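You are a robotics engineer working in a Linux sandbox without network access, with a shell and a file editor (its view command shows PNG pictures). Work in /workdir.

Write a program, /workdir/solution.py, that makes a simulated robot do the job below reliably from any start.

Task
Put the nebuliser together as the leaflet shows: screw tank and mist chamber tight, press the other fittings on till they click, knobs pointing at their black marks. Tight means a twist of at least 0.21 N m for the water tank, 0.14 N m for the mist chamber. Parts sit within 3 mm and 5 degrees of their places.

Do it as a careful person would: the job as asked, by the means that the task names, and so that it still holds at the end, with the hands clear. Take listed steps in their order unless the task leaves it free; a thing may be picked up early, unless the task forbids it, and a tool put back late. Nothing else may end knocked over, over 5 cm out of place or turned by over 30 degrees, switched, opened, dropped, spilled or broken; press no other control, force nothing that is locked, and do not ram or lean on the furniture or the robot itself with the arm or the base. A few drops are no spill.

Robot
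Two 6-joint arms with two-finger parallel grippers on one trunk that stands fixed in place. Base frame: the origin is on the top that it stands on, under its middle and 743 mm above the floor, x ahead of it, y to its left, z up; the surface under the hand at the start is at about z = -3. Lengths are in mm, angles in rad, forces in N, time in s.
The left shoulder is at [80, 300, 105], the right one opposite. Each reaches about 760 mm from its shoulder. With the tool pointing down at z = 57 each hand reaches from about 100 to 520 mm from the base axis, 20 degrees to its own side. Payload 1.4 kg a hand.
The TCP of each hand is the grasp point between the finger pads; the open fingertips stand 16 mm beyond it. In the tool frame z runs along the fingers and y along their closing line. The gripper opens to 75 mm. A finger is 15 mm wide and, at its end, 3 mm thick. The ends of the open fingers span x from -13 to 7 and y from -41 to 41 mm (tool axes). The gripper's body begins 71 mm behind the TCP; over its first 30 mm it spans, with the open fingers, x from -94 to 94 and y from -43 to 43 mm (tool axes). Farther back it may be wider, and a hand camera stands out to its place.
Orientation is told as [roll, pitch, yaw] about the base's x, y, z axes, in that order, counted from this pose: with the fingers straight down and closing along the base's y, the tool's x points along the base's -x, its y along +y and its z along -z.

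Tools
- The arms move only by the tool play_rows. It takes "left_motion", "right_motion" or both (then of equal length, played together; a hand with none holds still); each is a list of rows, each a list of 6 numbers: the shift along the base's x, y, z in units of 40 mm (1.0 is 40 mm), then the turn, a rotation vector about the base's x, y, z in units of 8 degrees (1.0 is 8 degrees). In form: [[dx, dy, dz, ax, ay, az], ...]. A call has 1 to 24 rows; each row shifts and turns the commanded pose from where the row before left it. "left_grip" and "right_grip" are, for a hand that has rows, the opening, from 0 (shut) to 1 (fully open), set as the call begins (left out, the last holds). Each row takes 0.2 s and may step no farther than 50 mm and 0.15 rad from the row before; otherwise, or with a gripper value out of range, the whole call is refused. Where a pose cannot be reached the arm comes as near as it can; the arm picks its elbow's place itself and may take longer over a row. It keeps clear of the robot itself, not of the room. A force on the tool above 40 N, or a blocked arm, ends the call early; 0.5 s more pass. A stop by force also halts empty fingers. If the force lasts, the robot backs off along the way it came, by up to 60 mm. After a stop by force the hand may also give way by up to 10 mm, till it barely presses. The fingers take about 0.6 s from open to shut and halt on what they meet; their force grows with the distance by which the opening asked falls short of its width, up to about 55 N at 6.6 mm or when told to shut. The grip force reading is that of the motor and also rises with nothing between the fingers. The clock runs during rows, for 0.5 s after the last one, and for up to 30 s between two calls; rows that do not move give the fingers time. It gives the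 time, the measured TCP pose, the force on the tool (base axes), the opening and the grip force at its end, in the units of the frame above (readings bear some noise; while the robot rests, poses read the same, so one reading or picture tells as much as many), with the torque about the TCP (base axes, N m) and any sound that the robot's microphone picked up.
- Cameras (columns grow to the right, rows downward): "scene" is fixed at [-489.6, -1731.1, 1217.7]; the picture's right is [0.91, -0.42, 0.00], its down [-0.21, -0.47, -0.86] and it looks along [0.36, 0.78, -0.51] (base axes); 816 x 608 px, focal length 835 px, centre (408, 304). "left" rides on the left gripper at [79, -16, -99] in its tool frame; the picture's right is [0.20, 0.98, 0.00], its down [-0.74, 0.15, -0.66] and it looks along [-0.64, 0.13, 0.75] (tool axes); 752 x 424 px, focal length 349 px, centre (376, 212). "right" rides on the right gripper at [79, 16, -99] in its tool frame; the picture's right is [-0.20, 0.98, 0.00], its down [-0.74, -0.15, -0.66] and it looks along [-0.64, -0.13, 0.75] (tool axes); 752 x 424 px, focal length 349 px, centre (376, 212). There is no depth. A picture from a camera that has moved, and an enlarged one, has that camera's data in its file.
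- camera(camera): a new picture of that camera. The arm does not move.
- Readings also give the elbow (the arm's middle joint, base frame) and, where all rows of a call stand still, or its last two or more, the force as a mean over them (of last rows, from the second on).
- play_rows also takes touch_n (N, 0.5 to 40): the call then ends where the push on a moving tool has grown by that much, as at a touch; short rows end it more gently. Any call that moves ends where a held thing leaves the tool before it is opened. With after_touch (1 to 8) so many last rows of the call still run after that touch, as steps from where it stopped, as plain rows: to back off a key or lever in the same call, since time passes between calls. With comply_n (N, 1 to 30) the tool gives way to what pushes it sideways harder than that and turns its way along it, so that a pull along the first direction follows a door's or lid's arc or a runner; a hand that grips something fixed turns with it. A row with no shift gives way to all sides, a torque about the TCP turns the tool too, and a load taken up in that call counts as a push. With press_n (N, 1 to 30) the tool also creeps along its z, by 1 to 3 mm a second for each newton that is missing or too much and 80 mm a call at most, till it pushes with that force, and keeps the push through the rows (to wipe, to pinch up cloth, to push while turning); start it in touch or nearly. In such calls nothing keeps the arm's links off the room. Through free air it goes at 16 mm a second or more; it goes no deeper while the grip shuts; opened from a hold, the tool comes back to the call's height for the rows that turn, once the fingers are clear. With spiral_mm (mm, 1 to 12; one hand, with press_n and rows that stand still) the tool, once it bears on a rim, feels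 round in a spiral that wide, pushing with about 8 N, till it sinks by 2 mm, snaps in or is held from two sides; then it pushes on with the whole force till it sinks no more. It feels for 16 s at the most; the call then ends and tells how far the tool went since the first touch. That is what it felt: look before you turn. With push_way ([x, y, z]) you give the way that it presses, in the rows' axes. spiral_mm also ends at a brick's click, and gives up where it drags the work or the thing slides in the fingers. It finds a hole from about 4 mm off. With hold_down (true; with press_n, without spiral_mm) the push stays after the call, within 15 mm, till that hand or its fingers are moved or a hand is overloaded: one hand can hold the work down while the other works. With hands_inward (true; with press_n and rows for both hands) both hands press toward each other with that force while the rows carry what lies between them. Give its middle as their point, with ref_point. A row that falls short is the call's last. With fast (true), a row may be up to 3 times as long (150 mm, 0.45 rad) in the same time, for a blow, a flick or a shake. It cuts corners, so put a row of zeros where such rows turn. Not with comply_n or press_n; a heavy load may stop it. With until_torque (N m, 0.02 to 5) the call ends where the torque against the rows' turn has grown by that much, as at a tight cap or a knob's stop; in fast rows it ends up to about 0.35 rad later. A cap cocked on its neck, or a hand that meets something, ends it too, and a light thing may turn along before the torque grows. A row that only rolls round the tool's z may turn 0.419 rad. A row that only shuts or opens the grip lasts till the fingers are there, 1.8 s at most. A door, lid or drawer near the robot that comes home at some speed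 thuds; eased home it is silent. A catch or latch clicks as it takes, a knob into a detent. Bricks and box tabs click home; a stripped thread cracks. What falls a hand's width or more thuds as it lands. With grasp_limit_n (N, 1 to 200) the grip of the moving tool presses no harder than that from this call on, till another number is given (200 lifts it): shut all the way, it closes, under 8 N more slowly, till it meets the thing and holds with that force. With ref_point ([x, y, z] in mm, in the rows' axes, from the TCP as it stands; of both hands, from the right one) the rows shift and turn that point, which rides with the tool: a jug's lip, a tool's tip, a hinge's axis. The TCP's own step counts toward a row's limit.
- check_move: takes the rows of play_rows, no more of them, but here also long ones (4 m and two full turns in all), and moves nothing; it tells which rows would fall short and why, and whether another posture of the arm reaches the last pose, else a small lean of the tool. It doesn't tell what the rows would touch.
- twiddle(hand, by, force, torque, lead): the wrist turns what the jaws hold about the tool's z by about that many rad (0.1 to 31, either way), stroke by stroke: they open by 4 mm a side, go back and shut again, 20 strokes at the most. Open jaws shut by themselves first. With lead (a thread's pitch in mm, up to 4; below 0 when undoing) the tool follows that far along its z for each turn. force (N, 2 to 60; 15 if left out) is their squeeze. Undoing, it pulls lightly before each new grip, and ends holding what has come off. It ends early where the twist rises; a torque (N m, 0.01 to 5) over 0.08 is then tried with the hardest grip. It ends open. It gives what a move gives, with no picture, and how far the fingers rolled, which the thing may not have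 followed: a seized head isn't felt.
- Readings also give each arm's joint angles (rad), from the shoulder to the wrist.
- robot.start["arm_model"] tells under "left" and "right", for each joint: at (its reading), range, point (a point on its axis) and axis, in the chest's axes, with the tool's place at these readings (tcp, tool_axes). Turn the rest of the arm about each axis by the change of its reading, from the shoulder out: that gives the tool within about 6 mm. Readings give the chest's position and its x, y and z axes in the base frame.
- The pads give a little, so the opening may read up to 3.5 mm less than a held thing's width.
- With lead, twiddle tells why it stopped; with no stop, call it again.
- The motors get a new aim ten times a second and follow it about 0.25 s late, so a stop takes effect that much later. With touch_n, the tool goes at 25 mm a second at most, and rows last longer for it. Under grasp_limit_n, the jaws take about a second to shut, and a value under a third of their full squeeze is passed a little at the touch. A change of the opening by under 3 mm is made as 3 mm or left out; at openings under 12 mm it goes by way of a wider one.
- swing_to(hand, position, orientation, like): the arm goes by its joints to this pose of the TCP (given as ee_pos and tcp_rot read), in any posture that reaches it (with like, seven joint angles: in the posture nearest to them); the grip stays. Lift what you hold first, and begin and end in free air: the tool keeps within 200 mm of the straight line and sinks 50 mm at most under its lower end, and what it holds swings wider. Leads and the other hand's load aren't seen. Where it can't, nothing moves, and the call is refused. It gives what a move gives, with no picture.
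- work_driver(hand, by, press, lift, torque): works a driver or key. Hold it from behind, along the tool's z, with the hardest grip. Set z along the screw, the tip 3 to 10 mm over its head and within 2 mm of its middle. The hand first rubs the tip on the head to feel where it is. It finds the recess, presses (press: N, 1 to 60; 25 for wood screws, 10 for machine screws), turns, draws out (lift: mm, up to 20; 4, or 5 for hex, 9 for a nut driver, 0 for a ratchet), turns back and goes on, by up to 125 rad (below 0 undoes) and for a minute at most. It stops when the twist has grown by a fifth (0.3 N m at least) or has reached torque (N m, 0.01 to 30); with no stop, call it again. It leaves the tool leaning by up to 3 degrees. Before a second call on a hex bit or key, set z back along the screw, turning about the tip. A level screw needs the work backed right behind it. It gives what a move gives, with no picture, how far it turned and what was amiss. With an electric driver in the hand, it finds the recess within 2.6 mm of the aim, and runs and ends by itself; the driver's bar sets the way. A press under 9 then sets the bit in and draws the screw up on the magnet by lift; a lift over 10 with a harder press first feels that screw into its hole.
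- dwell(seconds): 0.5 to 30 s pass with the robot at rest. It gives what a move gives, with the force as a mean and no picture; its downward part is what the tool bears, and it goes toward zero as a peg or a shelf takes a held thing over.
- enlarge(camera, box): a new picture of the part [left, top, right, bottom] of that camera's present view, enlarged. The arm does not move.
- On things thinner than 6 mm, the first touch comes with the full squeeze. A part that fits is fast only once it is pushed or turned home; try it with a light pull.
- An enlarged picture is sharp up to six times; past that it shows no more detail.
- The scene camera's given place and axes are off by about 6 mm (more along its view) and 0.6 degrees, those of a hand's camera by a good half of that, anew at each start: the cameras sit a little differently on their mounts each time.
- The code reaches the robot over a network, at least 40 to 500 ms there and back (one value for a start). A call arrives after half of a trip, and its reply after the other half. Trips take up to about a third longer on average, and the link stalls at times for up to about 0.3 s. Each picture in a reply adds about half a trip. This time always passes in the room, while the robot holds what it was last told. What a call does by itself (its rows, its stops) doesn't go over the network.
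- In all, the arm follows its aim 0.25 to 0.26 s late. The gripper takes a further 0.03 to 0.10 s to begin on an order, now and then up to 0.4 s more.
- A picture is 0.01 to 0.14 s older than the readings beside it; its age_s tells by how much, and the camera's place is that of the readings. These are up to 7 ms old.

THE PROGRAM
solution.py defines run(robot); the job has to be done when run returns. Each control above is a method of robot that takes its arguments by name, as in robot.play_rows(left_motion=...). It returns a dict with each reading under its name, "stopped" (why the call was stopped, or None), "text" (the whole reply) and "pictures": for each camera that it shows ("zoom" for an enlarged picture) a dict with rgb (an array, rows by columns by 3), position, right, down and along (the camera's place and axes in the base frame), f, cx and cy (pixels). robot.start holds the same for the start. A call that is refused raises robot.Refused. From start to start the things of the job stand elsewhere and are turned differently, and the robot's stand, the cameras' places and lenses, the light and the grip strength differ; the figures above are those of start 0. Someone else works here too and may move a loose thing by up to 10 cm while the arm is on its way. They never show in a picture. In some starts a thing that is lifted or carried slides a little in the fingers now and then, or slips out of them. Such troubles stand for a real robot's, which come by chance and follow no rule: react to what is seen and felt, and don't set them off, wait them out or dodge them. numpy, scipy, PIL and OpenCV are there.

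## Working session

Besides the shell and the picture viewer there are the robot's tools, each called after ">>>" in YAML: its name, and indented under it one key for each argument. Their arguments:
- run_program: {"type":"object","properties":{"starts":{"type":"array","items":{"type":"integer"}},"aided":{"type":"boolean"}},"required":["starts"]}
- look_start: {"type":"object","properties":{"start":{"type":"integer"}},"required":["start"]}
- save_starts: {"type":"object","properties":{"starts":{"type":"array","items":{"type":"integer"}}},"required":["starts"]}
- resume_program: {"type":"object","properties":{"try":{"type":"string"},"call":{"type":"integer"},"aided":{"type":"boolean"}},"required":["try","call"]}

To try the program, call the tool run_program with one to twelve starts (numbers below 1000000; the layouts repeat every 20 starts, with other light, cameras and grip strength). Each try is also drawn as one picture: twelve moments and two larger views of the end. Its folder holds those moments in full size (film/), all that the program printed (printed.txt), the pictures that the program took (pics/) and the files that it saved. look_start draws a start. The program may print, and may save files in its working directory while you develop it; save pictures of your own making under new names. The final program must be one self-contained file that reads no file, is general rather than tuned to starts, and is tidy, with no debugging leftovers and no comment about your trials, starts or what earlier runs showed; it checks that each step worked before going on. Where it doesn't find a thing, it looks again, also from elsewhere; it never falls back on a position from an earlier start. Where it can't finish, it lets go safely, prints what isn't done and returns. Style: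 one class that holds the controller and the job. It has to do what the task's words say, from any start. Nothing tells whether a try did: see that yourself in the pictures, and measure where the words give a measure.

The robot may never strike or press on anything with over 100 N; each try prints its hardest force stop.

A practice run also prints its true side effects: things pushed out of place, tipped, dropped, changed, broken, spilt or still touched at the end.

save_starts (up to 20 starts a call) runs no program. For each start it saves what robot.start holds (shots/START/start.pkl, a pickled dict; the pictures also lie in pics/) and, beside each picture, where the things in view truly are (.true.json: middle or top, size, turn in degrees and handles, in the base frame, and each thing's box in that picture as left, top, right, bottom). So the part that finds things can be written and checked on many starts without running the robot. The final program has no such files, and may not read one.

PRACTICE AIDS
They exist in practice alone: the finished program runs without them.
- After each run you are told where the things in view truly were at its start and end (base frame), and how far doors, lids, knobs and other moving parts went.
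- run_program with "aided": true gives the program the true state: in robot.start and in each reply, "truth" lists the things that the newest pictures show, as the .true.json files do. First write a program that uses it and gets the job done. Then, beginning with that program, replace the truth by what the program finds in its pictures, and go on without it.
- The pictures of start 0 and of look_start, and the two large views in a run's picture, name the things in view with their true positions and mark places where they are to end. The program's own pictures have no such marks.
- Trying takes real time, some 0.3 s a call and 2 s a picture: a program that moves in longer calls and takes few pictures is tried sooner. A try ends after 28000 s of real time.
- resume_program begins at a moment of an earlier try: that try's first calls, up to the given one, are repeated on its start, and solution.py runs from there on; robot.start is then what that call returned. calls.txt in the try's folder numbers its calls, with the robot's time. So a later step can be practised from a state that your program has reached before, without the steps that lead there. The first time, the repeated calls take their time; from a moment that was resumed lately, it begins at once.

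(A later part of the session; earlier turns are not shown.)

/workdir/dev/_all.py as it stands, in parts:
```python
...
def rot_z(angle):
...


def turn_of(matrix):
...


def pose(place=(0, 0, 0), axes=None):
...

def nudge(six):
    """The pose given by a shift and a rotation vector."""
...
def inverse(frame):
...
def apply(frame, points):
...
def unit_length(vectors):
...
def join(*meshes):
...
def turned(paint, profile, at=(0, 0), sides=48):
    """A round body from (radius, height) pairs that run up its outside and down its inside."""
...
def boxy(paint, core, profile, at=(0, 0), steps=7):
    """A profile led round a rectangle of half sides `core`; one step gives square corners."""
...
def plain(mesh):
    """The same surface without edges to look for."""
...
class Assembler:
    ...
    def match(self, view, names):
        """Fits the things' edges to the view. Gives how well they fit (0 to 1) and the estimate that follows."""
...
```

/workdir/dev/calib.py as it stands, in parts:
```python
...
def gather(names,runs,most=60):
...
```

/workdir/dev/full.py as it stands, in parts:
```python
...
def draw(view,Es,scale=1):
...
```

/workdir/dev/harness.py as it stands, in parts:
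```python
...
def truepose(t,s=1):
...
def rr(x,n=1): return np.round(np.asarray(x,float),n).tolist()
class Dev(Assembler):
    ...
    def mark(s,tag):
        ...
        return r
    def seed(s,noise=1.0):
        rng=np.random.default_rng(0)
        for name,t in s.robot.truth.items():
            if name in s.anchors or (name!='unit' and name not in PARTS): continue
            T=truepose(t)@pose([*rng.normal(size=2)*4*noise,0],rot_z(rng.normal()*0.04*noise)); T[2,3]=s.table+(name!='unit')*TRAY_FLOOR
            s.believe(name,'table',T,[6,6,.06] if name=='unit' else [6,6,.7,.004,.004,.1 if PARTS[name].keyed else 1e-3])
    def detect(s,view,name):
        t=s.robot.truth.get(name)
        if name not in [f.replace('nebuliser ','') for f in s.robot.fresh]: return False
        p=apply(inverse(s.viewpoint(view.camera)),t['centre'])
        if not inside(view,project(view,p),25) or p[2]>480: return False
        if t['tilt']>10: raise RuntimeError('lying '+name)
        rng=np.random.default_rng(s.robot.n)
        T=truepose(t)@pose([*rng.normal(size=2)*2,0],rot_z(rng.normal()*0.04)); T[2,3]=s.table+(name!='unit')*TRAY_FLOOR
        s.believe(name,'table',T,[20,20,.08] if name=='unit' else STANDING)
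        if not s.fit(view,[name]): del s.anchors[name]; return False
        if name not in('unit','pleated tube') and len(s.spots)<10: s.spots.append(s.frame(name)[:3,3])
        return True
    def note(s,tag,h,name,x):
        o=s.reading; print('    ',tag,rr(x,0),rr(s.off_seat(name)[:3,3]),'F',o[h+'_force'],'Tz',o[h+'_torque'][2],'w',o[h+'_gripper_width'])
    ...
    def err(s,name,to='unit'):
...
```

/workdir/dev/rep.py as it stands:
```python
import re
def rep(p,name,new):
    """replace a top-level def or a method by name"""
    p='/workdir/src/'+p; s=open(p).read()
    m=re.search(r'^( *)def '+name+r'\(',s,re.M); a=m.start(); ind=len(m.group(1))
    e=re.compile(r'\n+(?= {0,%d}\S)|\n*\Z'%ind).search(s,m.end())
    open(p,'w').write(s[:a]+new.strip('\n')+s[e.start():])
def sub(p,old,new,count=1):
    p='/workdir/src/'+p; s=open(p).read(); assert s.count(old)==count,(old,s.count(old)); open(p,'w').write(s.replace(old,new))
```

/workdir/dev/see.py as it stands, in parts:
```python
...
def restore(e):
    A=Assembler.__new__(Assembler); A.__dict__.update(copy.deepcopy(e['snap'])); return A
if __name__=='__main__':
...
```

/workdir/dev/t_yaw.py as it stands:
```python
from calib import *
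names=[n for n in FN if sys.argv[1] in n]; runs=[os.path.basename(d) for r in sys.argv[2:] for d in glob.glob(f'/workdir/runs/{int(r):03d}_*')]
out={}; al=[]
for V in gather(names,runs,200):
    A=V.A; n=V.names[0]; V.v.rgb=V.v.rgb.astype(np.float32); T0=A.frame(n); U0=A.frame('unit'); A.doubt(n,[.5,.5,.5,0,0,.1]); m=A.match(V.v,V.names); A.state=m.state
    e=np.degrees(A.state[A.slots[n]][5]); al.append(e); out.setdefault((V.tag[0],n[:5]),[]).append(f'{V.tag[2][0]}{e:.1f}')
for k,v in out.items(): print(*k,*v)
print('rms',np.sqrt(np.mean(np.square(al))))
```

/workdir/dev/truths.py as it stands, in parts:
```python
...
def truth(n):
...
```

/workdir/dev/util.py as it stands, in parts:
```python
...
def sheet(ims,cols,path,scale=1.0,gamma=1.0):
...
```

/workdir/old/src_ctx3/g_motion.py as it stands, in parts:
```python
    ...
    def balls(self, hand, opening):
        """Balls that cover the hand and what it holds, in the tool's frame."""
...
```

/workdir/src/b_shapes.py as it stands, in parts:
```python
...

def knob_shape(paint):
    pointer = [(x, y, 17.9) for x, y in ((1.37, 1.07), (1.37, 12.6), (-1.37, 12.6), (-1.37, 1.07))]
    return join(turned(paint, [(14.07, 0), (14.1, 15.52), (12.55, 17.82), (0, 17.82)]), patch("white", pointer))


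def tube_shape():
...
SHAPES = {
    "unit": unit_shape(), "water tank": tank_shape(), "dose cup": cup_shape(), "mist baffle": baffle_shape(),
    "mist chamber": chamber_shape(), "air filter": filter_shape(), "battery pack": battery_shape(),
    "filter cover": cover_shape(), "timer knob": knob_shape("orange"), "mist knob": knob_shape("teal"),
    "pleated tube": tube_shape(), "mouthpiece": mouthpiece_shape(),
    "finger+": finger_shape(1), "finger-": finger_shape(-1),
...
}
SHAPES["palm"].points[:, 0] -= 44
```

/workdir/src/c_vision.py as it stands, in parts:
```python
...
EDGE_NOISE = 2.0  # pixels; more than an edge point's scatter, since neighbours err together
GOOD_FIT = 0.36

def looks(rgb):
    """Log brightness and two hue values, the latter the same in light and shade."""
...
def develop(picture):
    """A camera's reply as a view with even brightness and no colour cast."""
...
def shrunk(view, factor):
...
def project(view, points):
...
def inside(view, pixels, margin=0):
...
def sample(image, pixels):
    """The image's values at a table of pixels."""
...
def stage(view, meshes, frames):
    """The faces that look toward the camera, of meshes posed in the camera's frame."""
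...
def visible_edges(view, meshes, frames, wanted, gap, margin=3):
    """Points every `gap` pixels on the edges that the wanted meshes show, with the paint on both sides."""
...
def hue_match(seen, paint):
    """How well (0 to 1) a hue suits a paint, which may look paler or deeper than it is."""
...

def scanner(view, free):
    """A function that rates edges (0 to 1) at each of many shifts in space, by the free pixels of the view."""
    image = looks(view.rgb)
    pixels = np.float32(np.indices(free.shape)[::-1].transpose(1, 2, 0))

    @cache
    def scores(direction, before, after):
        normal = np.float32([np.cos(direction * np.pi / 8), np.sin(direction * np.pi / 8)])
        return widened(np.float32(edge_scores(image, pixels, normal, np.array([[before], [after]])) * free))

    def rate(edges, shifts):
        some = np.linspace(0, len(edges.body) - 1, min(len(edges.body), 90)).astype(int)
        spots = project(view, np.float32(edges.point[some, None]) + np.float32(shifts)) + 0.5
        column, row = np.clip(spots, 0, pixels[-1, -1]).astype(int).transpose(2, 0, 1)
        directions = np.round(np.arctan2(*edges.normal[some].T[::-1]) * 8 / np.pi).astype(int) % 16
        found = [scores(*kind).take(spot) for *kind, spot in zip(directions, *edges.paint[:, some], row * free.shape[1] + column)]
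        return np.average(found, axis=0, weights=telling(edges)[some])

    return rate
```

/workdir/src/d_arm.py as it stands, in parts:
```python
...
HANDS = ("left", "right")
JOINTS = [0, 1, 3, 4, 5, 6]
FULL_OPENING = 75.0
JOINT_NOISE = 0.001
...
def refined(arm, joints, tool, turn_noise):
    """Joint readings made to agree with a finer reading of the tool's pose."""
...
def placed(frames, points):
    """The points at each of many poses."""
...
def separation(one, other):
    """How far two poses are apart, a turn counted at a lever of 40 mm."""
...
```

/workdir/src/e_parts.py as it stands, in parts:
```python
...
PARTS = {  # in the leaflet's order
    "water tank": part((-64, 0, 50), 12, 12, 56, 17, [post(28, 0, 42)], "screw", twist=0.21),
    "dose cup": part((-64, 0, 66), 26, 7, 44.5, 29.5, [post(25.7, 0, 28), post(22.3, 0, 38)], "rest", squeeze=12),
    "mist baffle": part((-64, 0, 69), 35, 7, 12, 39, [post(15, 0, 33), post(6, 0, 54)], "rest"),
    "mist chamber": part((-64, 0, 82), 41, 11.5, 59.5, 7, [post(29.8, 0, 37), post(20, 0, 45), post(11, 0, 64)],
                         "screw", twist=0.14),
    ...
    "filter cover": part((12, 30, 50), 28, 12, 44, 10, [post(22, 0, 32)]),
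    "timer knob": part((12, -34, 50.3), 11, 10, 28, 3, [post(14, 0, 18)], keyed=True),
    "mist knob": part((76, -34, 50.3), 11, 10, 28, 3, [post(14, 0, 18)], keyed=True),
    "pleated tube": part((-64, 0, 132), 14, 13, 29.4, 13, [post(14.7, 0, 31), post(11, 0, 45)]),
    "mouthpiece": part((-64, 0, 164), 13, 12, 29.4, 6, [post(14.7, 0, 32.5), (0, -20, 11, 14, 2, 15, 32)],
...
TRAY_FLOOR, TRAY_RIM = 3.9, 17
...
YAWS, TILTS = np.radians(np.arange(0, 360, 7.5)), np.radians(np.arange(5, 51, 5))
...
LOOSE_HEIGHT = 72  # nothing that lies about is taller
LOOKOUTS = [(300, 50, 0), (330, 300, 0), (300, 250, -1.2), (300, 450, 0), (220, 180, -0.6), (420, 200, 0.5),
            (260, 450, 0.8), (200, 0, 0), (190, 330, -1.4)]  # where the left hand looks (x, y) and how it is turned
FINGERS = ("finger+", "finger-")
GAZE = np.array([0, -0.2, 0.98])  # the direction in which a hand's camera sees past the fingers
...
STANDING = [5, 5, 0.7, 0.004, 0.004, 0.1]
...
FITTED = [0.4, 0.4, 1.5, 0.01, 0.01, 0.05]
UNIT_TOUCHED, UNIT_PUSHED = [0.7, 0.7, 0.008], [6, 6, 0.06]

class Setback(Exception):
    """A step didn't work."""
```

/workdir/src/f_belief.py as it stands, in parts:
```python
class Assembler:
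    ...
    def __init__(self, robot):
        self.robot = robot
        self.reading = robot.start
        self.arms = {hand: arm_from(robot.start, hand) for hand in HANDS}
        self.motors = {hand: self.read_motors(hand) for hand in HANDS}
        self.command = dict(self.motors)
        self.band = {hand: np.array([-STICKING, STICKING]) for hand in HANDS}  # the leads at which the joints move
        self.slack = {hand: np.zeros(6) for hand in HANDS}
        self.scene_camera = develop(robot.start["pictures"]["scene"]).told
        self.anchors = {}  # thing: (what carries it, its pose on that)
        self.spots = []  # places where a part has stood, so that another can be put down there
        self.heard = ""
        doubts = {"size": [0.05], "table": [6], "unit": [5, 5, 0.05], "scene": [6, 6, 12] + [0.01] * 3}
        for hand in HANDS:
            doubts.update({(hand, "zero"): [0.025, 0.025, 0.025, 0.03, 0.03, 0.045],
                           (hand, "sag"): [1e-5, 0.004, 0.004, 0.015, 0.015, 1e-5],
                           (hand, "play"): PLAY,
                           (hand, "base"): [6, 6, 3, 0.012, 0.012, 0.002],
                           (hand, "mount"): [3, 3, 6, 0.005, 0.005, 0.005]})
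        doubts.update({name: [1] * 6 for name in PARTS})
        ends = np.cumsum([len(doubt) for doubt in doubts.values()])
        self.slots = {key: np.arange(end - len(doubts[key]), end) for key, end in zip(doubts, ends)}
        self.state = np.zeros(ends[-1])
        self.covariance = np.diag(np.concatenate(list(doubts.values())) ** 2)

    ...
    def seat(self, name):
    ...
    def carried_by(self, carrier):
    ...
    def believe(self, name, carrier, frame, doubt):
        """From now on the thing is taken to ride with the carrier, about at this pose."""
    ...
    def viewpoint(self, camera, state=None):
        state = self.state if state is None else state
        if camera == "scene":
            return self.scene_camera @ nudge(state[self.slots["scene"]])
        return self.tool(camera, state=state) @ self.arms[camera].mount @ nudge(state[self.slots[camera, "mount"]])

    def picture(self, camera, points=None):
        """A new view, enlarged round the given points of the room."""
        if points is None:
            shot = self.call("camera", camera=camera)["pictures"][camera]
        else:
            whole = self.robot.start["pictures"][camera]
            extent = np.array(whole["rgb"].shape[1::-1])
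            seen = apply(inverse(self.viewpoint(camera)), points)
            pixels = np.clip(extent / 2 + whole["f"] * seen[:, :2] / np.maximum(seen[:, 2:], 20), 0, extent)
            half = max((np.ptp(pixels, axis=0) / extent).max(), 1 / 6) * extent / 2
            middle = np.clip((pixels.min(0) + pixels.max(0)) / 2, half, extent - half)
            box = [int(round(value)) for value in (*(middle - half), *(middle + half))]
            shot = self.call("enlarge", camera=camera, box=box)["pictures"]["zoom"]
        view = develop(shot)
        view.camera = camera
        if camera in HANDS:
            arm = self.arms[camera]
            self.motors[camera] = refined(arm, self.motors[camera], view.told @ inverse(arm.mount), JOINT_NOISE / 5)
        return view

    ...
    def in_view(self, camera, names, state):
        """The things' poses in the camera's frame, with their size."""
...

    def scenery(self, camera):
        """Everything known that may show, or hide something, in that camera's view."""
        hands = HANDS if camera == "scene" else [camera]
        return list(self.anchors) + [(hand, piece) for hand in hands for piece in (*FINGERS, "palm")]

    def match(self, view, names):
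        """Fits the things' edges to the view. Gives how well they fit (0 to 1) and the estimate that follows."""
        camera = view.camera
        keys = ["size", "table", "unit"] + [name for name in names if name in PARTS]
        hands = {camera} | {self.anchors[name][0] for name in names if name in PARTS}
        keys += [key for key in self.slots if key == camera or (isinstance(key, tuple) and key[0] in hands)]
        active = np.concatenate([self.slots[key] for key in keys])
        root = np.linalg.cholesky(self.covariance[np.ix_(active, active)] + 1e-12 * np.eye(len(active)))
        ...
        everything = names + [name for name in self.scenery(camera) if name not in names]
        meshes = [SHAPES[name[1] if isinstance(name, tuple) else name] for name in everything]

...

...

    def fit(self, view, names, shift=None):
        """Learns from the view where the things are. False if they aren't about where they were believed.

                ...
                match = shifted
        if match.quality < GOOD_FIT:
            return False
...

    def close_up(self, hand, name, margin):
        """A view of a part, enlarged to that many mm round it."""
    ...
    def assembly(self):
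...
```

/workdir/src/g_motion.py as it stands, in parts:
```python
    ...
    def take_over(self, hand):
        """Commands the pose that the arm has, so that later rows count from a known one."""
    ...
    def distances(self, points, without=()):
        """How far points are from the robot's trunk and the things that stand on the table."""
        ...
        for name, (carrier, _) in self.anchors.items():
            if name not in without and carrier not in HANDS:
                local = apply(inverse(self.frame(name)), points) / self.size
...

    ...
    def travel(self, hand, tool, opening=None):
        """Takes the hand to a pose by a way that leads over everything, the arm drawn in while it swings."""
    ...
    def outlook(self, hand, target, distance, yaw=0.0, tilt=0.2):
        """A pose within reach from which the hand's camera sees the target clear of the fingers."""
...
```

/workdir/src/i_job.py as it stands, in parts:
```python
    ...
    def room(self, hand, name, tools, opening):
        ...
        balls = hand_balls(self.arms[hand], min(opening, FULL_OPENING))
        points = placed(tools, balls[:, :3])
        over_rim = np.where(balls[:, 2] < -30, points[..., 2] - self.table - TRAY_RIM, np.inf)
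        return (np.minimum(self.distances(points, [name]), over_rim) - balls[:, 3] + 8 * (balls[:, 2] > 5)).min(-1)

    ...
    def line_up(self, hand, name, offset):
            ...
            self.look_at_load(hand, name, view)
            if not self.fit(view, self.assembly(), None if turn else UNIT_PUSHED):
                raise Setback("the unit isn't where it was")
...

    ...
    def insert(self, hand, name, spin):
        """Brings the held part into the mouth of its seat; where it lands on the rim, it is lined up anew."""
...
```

```bash
cd /workdir/dev && export OMP_NUM_THREADS=1 OPENBLAS_NUM_THREADS=1; python t_yaw.py knob 30 2>&1 | tail -20; cat calib.py
```

```text
start4 timer t0.3
start4 mist  t3.6
start6 timer t-0.7
start10 timer t0.1 t-1.7 t-3.4 r-4.1 r-4.9 r-4.9 u-4.2
start10 mist  t0.7 t0.6 t-2.5 r-3.8 r-2.7 r-3.3 r-3.4 u-1.5
start9 timer t0.7
start9 mist  t-0.2
start1 timer t0.1
start1 mist  t1.0
start2 timer t-0.1 t1.1 t-5.7 l2.9 l-3.8 l-6.0 u-6.6
start2 mist  t2.1 t-4.2 r-5.1 r-4.5 r-4.4 r-5.0 u-2.7
start3 timer t0.4 t2.3 t-6.5 l-6.1 l-7.2 t-1.2 t-0.4 l-0.9 l-0.1 l1.7 l1.5 l0.4 u-0.5
start3 mist  t4.5 t6.8 r-0.3 r3.7 r2.9 r4.7 u2.7
start8 timer t0.4
start8 mist  t0.8
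start0 timer t-0.0 t-1.6 t-3.7 r-4.2 r-2.0 r-0.2 u-2.1
start0 mist  t0.4 t0.5 t2.3 r3.3 r1.2 r3.7 r3.7 u2.4
start7 timer t0.3 t-3.0 t-3.3 r0.8 r-4.6 r-6.2 r-5.4 r-5.2 u-4.0
start7 mist  t0.1 t1.5 r-2.7 r-1.6 r-1.7 u-1.1
rms 3.2842355377743258
# calib.py part RUNS.. [save]: refines the float literals of a shape function against logged views
from see import *
import re,full
FN={'unit':'unit_shape()','water tank':'tank_shape()','dose cup':'cup_shape()','mist baffle':'baffle_shape()','mist chamber':'chamber_shape()','air filter':'filter_shape()','battery pack':'battery_shape()','filter cover':'cover_shape()','mist knob':'knob_shape("teal")','timer knob':'knob_shape("orange")','pleated tube':'tube_shape()','mouthpiece':'mouthpiece_shape()'}
class Par:
    def __init__(s,name):
        s.all=open('/workdir/src/b_shapes.py').read(); f=FN[name].split('(')[0]
        s.a=s.all.index('def '+f); s.b=s.all.index('\n\n\n',s.a); s.src=s.all[s.a:s.b]
        s.keys=list(dict.fromkeys(re.findall(r'\d+\.\d+',s.src))); s.p0=np.array([float(k) for k in s.keys])
    def text(s,p,fmt=repr): return re.sub(r'\d+\.\d+',lambda m:fmt(float(p[s.keys.index(m.group())])),s.src)
    def mesh(s,p,name):
        g=dict(vars(full)); exec(s.text(p),g); return eval(FN[name],g)
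    def save(s,p):
        a=open('/workdir/src/b_shapes.py').read(); open('/workdir/src/b_shapes.py','w').write(a.replace(s.src,s.text(p,lambda v:repr(round(v,2)))))
yawof=lambda T:np.arctan2(T[1,0],T[0,0])
def gather(names,runs,most=60):
    views=[]
    for run in runs:
        L=readlog(run); M=[e for e in L if e['kind']=='match']
        dy=np.median([wrap(yawof(restore(e).frame('unit'))-np.radians(e['truth']['unit']['yaw'])) for e in M[12::15] if 'unit' in e['snap']['anchors']])
        es={}
        for e in M:
            if e['names'][0] in names and e['q']>0.45: es.setdefault(e['pic'],e)
        views+=[(run,e,dy) for e in es.values()]
    if len(views)>most: views=[views[i] for i in np.linspace(0,len(views)-1,most).astype(int)]
    out=[]
    for run,e,dy in views:
        A=restore(e); n=e['names'][0]; t=e['truth']; c=A.anchors[n][0]; ns=[n]
        A.forget('size',[0.002]); A.state[0]=t['unit']['size'][0]/230-1
        if n=='unit': A.doubt(n,[2,2,.02]); ns=e['names']
        else:
            if t[n]['tilt']>3: continue
            if c=='unit':
                if norm(Dev.where(SimpleNamespace(robot=SimpleNamespace(truth=t)),n)[1])>2.5: continue
                y=np.radians(t[n]['yaw']-t['unit']['yaw']); k=0.05 if PARTS[n].fit!='rest' else 1
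                A.believe(n,'unit',A.seat(n)@pose(axes=rot_z(y)),[k,k,.1,.002,.002,.007]); ns=[n]+[o for o in A.assembly() if o!=n]; A.doubt('unit',[1,1,.01])
            else:
                T=A.frame(n); T=T@pose(axes=rot_z(wrap(np.radians(t[n]['yaw'])+dy-yawof(T)))) if PARTS[n].keyed else T
                A.believe(n,c,T,[2,2,1.5,.015,.015,.008] if c in HANDS else [3,3,1.5,.004,.004,.008])
        v=viewof(run,e); v.rgb=v.rgb.astype(np.float16); out.append(SimpleNamespace(A=A,v=v,names=ns,tag=(run[4:],e['pic'],c)))
    return out
def one(V,dV):
    A=V.A; v=copy.copy(V.v); v.rgb=v.rgb.astype(np.float32); got={}; real=full.fit_edges
    def spy(view,edges_at,slopes): r=real(view,edges_at,slopes); got.update(at=edges_at,slopes=slopes,guess=r[1]); return r
    full.fit_edges=spy; m=A.match(v,V.names); full.fit_edges=real
    if m.quality<0.35: return None
    E=got['at'](got['guess'],v,3); places,weights=find_edges(v,E,5); near=weights*np.exp(-.5*(places/one.blur)**2); tot=near.sum(1)
    res=(near*places).sum(1)/(tot+1e-9); W=tot/(tot+.12); J=edge_slopes(v,E,got['slopes'],E.normal)
    x,y,z=E.point.T; n=E.normal; pull=np.c_[n,-(n[:,0]*x+n[:,1]*y)/z]*(v.f/z)[:,None]; d=dV[V.names[0]]; o=E.body==0
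    Jp=np.zeros((len(z),len(d))); D=E.share[o]*d[:,E.ends[o,0]]+(1-E.share[o])*d[:,E.ends[o,1]]
    Jp[o]=np.einsum('pnk,nk->np',D,pull[o]@A.in_view(v.camera,V.names[:1],m.state)[0][:3,:3])
    w=W/4; C=np.linalg.inv(np.eye(J.shape[1])+J.T@(J*w[:,None])); B=Jp.T@(J*w[:,None]); gx=J.T@(w*res)-got['guess']
    return Jp.T@(Jp*w[:,None])-B@C@B.T,Jp.T@(w*res)-B@C@gx,(W[o].mean(),np.sqrt((W*res**2)[o].sum()/(1e-9+W[o].sum())),m.surprise)
if __name__=='__main__':
    names=[n for n in FN if sys.argv[1] in n]; runs=[os.path.basename(d) for r in sys.argv[2:] if r!='save' for d in glob.glob(f'/workdir/runs/{int(r):03d}_*')]
    views=gather(names,runs,int(os.environ.get('N',60))); P=Par(names[0]); p=P.p0.copy(); pin=np.diag(1/np.where(P.p0<0.4,0.1,1.0)**2); its=int(os.environ.get('IT',7))
    for it in range(its):
        one.blur=max(2.5-it*.5,1); dV={}
        for n in names: SHAPES[n]=P.mesh(p,n); dV[n]=np.array([(P.mesh(p+1e-3*e,n).points-SHAPES[n].points)/1e-3 for e in np.eye(len(p))])
        R=[r for r in(one(V,dV) for V in views) if r]
        p=p+1.3*np.linalg.solve(pin+sum(r[0] for r in R),pin@(P.p0-p)+sum(r[1] for r in R))
        if it in(3,its-1): print(it,len(R),len(views),np.mean([r[2] for r in R],0).round(3))
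    print(P.text(p,lambda v:'%.2f'%v))
    if 'save' in sys.argv: P.save(p)
```

```bash
cd /workdir/dev && export OMP_NUM_THREADS=1 OPENBLAS_NUM_THREADS=1; sed -i 's/guess=r\[1\]/guess=r.guess/' calib.py; cat > t_tmp.py <<'E'
from calib import *
ims=[]
for V in gather(['timer knob','mist knob'],['030_start2','030_start3'],200):
    A=V.A; n=V.names[0]; v=V.v; v.rgb=v.rgb.astype(np.float32)
    if V.tag[2]=='unit' or v.f<700: continue
    m=A.match(v,V.names); c=m.edges.pixel; lo=c.min(0)-10; hi=c.max(0)+10; k=380/(hi-lo).max()
    im=draw(v,[m.edges],k); lo=np.maximum(lo*k,0).astype(int); ims.append(im[lo[1]:lo[1]+380,lo[0]:lo[0]+380])
sheet(ims[:12],4,'../pics/a.png')
E
python t_tmp.py
```

```text
(no output)
```

View /workdir/pics/a.png

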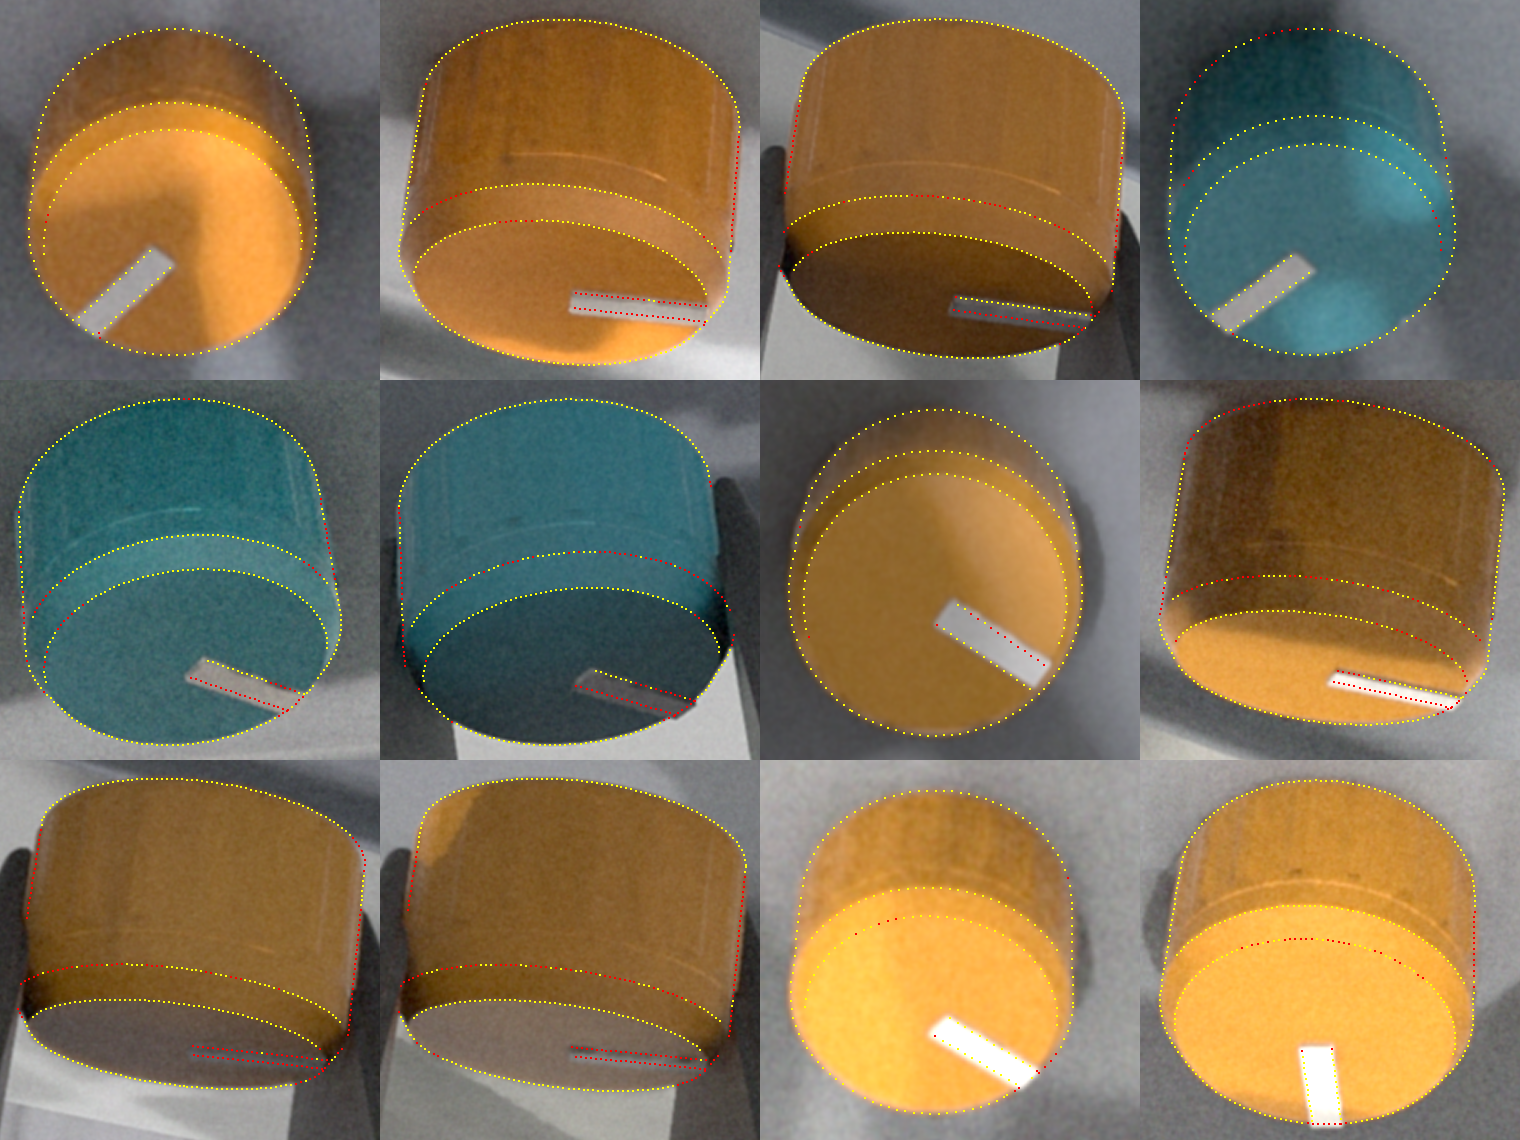

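```bash
cd /workdir/dev && export OMP_NUM_THREADS=1 OPENBLAS_NUM_THREADS=1; python - <<'E'
from rep import *
rep('b_shapes.py','knob_shape','''
def knob_shape(paint):
    return join(turned(paint, [(14.0, 0), (14.0, 15.52), (12.55, 17.82), (0, 17.82)]),
                boxy("white", (0, 4.5), [(1.5, 17.82), (1.5, 18.3), (0, 18.3)], (0, 7.0), 1))
''')
E
N=80 IT=9 python calib.py knob 29 30 save; python t_yaw.py knob 30 2>&1 | tail -20
```

```text
3 79 79 [0.669 0.466 1.033]
8 79 79 [0.668 0.464 1.027]
def knob_shape(paint):
    return join(turned(paint, [(14.12, 0), (14.12, 15.49), (12.56, 17.78), (0, 17.78)]),
                boxy("white", (0, 4.27), [(1.45, 17.78), (1.45, 18.40), (0, 18.40)], (0, 6.79), 1))
start4 timer t0.2
start4 mist  t3.1
start6 timer t-1.6
start10 timer t0.2 t-0.6 t0.7 r0.1 r-1.6 r-2.4 u-1.4
start10 mist  t0.5 t0.2 t0.1 r0.4 r-2.1 r-1.3 r-2.2 u-0.5
start9 timer t0.1
start9 mist  t-0.1
start1 timer t0.0
start1 mist  t0.7
start2 timer t-0.0 t0.7 t0.8 l1.1 l-1.8 l0.2 u-1.2
start2 mist  t1.1 t0.2 r-0.2 r-2.7 r-0.0 r-0.5 u-1.5
start3 timer t0.6 t2.7 t-5.9 l2.5 l0.4 t-0.4 t0.1 l-0.4 l-0.0 l0.2 l0.6 l-0.1 u-0.4
start3 mist  t3.8 t2.3 r1.0 r3.2 r3.1 r3.4 u0.9
start8 timer t0.2
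start8 mist  t0.6
start0 timer t-0.0 t-0.6 t0.9 r1.0 r-0.7 r0.3 u-0.8
start0 mist  t1.2 t0.4 t1.3 r1.0 r0.0 r-0.0 r0.0 u0.6
start7 timer t0.2 t-1.8 t-1.1 r-0.6 r-3.4 r-3.4 r-3.9 r-4.1 u-0.7
start7 mist  t-0.3 t-0.0 r-0.8 r-1.4 r-0.8 u-0.9
rms 1.6182507226845364
```

```bash
cd /workdir/dev && export OMP_NUM_THREADS=1 OPENBLAS_NUM_THREADS=1; cat > ../src/h_find.py <<'E'
    # ------------------------------------------------------------ finding things

    def sightings(self, view, name):
        """Poses at which the view may show the thing standing on the table, the likeliest first."""
        eye, whole = inverse(self.viewpoint(view.camera)), name == "unit"
        half, step = (80, 8) if whole else (60, 4)
        middles = np.mgrid[90 + half:540:2 * half, -600:601:2 * half, 0:1].reshape(3, -1).T + self.floor(name) * UP
        seen = apply(eye, middles)
        shown = inside(view, project(view, seen), -view.f * half / np.maximum(seen[:, 2:], 1))
        shown &= (seen[:, 2] > 80) & (norm(seen, axis=1) < 540)
        if not shown.any():
            return []
        level = shrunk(view, round(step / 2 * view.f / np.median(seen[shown, 2])))
        rate = scanner(level, self.hidden(level, view.camera))
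        meshes = [SHAPES[thing] for thing in self.group(name)]
        mounted = np.array([pose()] + [pose(PARTS[thing].seat) for thing in self.carried_by(name)])
        shifts = np.mgrid[-half:half + 1:step, -half:half + 1:step, 0:1].reshape(3, -1).T
        yaws = YAWS if whole else YAWS[::2] if PARTS[name].keyed and "knob" not in name else [0]
        growths = (0.9, 1, 1.1) if self.covariance[0, 0] > 0.02 ** 2 else [1]
        found, best = [], []
        for middle, yaw in product(middles[shown], yaws):
            frame = eye @ pose(middle, self.size * rot_z(yaw))
            edges = visible_edges(level, meshes, frame @ mounted, range(len(meshes)), 1.5, -1000)
            spokes = edges.point - frame[:3, 3]
            for growth in growths:
                edges.point = frame[:3, 3] + growth * spokes
                scores = rate(edges, shifts @ eye[:3, :3].T)
                found.append((scores.max(), pose(middle + shifts[scores.argmax()], rot_z(yaw))))
        for score, frame in sorted(found, key=lambda sighting: -sighting[0]):
            if score > 0.35 and len(best) < 5 and all(separation(frame, other) > 25 for other in best):
                if whole or self.distances(apply(frame, [10 * UP]), [name])[0] > 10:
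                    best.append(frame)
        return best

    def floor(self, name):
        return self.table + TRAY_FLOOR * (name != "unit")

    def hidden(self, view, hand):
        """The pixels that the hand's own fingers cover."""
        own = [(hand, piece) for piece in (*FINGERS, "palm")]
        mask = np.zeros(view.rgb.shape[:2], np.uint8)
        for corners in stage(view, shapes_of(own), self.in_view(hand, own, self.state)).corners:
            cv2.fillConvexPoly(mask, np.int32(corners), 1)
        return mask

    def share_shown(self, view, name):
        """How much of a thing's edges lie within the view and are hidden by nothing."""
        names = [name] + [other for other in self.scenery(view.camera) if other not in self.group(name)]
        meshes, frames = shapes_of(names), self.in_view(view.camera, names, self.state)
        alone = visible_edges(view, meshes[:1], frames[:1], [0], 4, -1000)
        return len(visible_edges(view, meshes, frames, [0], 4).body) / (len(alone.body) + 1)

    def marking(self, view, name, turn):
        """How well (-1 to 1) the view shows the part's mark where this turn puts it; 0 if it then faces away."""
        mesh = SHAPES[name]
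        frame = self.in_view(view.camera, [name], self.state)[0] @ pose(axes=rot_z(turn))
        points = apply(frame, np.linspace(*MARKS[name][:2], 12))
        if unit_length(points[0]) @ frame[:3, :3] @ MARKS[name][2] > -0.15:
            return 0
        seen = looks(sample(view.rgb, project(view, points)[None]))
        return (hue_match(seen, mesh.paint[-1]) - hue_match(seen, mesh.paint[0])).mean()

    def examine(self, hand, name):
        """Takes a close look at a part that stands somewhere. True if it is there, and its turn is plain."""
        view = self.close_up(hand, name, 25)
        if name in MARKS:
            if not self.fit(view, [name], STANDING, GOOD_FIT - 0.1):
                return False
            turns = YAWS if "knob" in name else [0, np.pi]
            scores = np.array([self.marking(view, name, turn) for turn in turns])
            if np.ptp(scores) < 0.4:
                return False
            turn = np.angle(np.exp(10 * scores) @ np.exp(1j * np.array(turns)))
            self.believe(name, self.anchors[name][0], self.frame(name) @ pose(axes=rot_z(turn)), STANDING)
        return self.fit(view, [name], STANDING)

    def detect(self, view, name):
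        """Looks for a missing thing all over the view. True if it is found."""
        known = self.state.copy(), self.covariance.copy(), dict(self.anchors)
        for frame in self.sightings(view, name):
            self.believe(name, "table", frame, UNIT_FOUND if name == "unit" else STANDING)
            if name == "unit":
                found = self.fit(view, self.group(name), None, GOOD_FIT + 0.1) and self.share_shown(view, name) > 0.55
            else:
                found = (self.fit(view, [name], None, GOOD_FIT - 0.05) and self.share_shown(view, name) > 0.75
                         and self.examine(view.camera, name))
            if found:
                self.missing.discard(name)
                return True
            self.state, self.covariance, self.anchors = (value.copy() for value in known)
        return False

    def look_from(self, hand, target, distance, yaw=0.0, tilt=0.2, opening=NEARLY_SHUT):
        self.travel(hand, self.outlook(hand, target, distance, yaw, tilt), None if self.carried_by(hand) else opening)

    def search(self, names):
        """Looks over the table from one place after another till none of the things is missing."""
        for (x, y, yaw), (hand, side) in product(LOOKOUTS, zip(HANDS, (1, -1))):
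            if self.missing.intersection(names):
                self.look_from(hand, np.array([x, side * y, self.table]), 330, side * yaw, 0)
                view = self.picture(hand)
                for name in names:
                    if name in self.missing:
                        self.detect(view, name)
        if self.missing.intersection(names):
            raise Setback("not found: " + ", ".join(sorted(self.missing.intersection(names))))

    def locate(self, name):
        """Looks at where a thing was last, and searches for it if it is gone."""
        for _ in range(3):
            self.search([name])
            place = apply(self.frame(name), (50 if name == "unit" else 15) * UP)
            hand = HANDS[int(place[1] < 0)]
            for yaw in (0, -np.sign(place[1]) * 0.8):
                self.look_from(hand, place, 280 if name == "unit" else 220, yaw, 0.1)
                if name == "unit" and self.fit(self.picture(hand), self.group(name), UNIT_PUSHED):
                    return
                if name != "unit" and self.examine(hand, name):
                    return
            self.missing.add(name)
            self.detect(self.picture(hand), name)
        raise Setback(f"the {name} can't be made out")

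    def calibrate(self):
        """Learns the arms' errors from seeing the fingers and the unit from several sides.

        The last look is from where the first was. False if the unit hasn't stayed in its place."""
        looks_at = [(hand, *stance) for hand in HANDS for stance in STANCES]
        fitted = []
        for hand, *stance in looks_at + looks_at[:1]:
            self.look_from(hand, apply(self.frame("unit"), 50 * UP), *stance)
            view = self.picture(hand)
            self.fit(view, [(hand, finger) for finger in FINGERS])
            fitted.append(self.fit(view, ["unit"], None, GOOD_FIT + 0.1))
        return fitted[0] and fitted[-1] and fitted.count(False) < 2

    def survey(self):
        """Finds everything."""
        for _ in range(4):
            self.start_afresh()
            self.search(["unit"])
            if self.calibrate():
                break
        else:
            raise Setback("the unit can't be made out")
        self.search(list(PARTS))
        self.spots = [self.frame(name)[:3, 3] for name in PARTS if name != "pleated tube"]

E
python - <<'E'
from rep import *
import re
sub('c_vision.py','''def scanner(view, free):
    """A function that rates edges (0 to 1) at each of many shifts in space, by the free pixels of the view."""
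    image = looks(view.rgb)
''','''def scanner(view, hidden):
    """A function that rates edges (0 to 1) at each of many shifts in space, by the pixels that aren't hidden."""
    image, free = looks(view.rgb), 1 - cv2.dilate(hidden, None, iterations=2, borderValue=1)
''')
sub('c_vision.py','GOOD_FIT = 0.36','GOOD_FIT = 0.45')
sub('b_shapes.py','''SHAPES["palm"].points[:, 0] -= 44
''','''SHAPES["palm"].points[:, 0] -= 44
POINTER = (0, 2.5, 18.4), (0, 11.5, 18.4), UP
MARKS = {  # the ends of a line on the mark that tells how a part is turned, and the way it faces
    "timer knob": POINTER, "mist knob": POINTER, "battery pack": ((-17, -13, 26), (17, -13, 26), (0, -1, 0))}


def shapes_of(names):
    """The meshes of things, and of the hands' pieces, which are named (hand, piece)."""
    return [SHAPES[name[1] if isinstance(name, tuple) else name] for name in names]
''')
sub('e_parts.py','''FINGERS = (''','''STANCES = [(260, 0, 0.35, NEARLY_SHUT), (230, 0.7, 0.2, FULL_OPENING),
           (230, -0.7, 0.5, 35)]  # for looks at the unit: distance, turn, tilt and opening of the hand
FINGERS = (''')
sub('e_parts.py','UNIT_TOUCHED, UNIT_PUSHED = [0.7, 0.7, 0.008], [6, 6, 0.06]','UNIT_TOUCHED, UNIT_PUSHED, UNIT_FOUND = [0.7, 0.7, 0.008], [6, 6, 0.06], [20, 20, 0.1]')
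sub('d_arm.py','FULL_OPENING = 75.0','FULL_OPENING, NEARLY_SHUT = 75.0, 14.0')
sub('e_parts.py','[(300, 50, 0), (330, 300, 0),','[(300, 50, 0), (300, 300, 0),')
sub('e_parts.py','44.5, 29.5,','44.5, 32,'); sub('e_parts.py','29.4, 13,','29.4, 17,'); sub('e_parts.py','28, 3, [','28, 4.5, [',2)
sub('f_belief.py','''        self.scene_camera = develop(robot.start["pictures"]["scene"]).told
        self.anchors = {}  # thing: (what carries it, its pose on that)
        self.spots = []  # places where a part has stood, so that another can be put down there
        self.heard = ""
        doubts = {"size": [0.05], "table": [6], "unit": [5, 5, 0.05], "scene": [6, 6, 12] + [0.01] * 3}
''','''        self.spots = []  # places where a part has stood, so that another can be put down there
        self.heard = ""
        self.fast = set()  # the parts that were felt or heard to go home
        self.random = np.random.default_rng(0)
        self.start_afresh()

    def start_afresh(self):
        """Drops all that was learnt from pictures."""
        self.anchors = {}  # thing: (what carries it, its pose on that)
        self.missing = {"unit", *PARTS}
        doubts = {"size": [0.05], "table": [6], "unit": UNIT_FOUND}
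''')
sub('f_belief.py','''        if camera == "scene":
            return self.scene_camera @ nudge(state[self.slots["scene"]])
''','')
sub('f_belief.py','''        if camera in HANDS:
            arm = self.arms[camera]
            self.motors[camera] = refined(arm, self.motors[camera], view.told @ inverse(arm.mount), JOINT_NOISE / 5)
''','''        arm = self.arms[camera]
        self.motors[camera] = refined(arm, self.motors[camera], view.told @ inverse(arm.mount), JOINT_NOISE / 5)
''')
rep('f_belief.py','scenery','''
    def scenery(self, camera):
        """Everything known that may show, or hide something, in that camera's view."""
        return [name for name in self.anchors if name not in self.missing] + [(camera, piece) for piece in (*FINGERS, "palm")]
''')
sub('f_belief.py','''if key == camera or (isinstance(key, tuple) and key[0] in hands)]''','''if isinstance(key, tuple) and key[0] in hands]''')
sub('f_belief.py','[SHAPES[name[1] if isinstance(name, tuple) else name] for name in everything]','shapes_of(everything)')
sub('f_belief.py','def fit(self, view, names, shift=None):','def fit(self, view, names, shift=None, enough=GOOD_FIT):')
sub('f_belief.py','match.quality < GOOD_FIT','match.quality < enough')
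rep('f_belief.py','assembly','''
    def group(self, name):
        return [name] + self.carried_by(name)
''')
s=open('../src/i_job.py').read().replace('self.assembly()','self.group("unit")'); open('../src/i_job.py','w').write(s)
sub('g_motion.py','if name not in without and carrier not in HANDS:','if name not in without and name not in self.missing and carrier not in HANDS:')
sub('g_motion.py','''        points = placed(tools, balls[:, :3])
        return (np.minimum(self.distances(points), points[..., 2] - self.table - LOOSE_HEIGHT) - balls[:, 3]).min(1)''','''        points, top = placed(tools, balls[:, :3]), LOOSE_HEIGHT
        if "unit" in self.missing:
            top = max([top] + [self.size * (PARTS[name].seat[2] + PARTS[name].height) for name in self.carried_by("unit")])
        return (np.minimum(self.distances(points), points[..., 2] - self.table - top) - balls[:, 3]).min(1)''')
s=open('harness.py').read()
a=s.index('    def seed('); b=s.index('    def note(')
s=s[:a]+'''    def detect(s,view,name):
        r=super().detect(view,name); t=s.robot.truth.get(name)
        if r:
            d=inverse(truepose(t))@s.frame(name) if t else pose([999,0,0]); y=np.degrees(turn_of(d[:3,:3])[2])*(name=='unit' or PARTS[name].keyed)
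            print('  found' if norm(d[:2,3])<(45 if name=='unit' else 20) and abs(y)<12 else 'FALSE',name,'#%d'%s.robot.n,rr(d[:3,3],0),rr(y))
        return r
'''+s[b:]
open('harness.py','w').write(s)
s=open('see.py').read().replace("A.__dict__.update(copy.deepcopy(e['snap'])); return A","A.missing=set(); A.__dict__.update(copy.deepcopy(e['snap'])); return A"); open('see.py','w').write(s)
E
cat > ../solution.py <<'E'
import sys; sys.path.insert(0,'/workdir/dev')
from harness import *
def run(robot):
    A=Dev(robot); t=time.time()
    try:
        for k in HANDS: A.take_over(k)
        A.survey(); A.mark('surveyed')
        print('size',A.size,A.robot.truth['unit']['size'][0]/230)
        for n in PARTS: print('  err',n,A.err(n))
    except Exception: traceback.print_exc(file=sys.stdout)
    print('real',time.time()-t,'cpu',time.process_time(),' '*2500)
E
python bench.py fing
```

```text
bad 0 of 21 accepted bad 0 time 0.13
```

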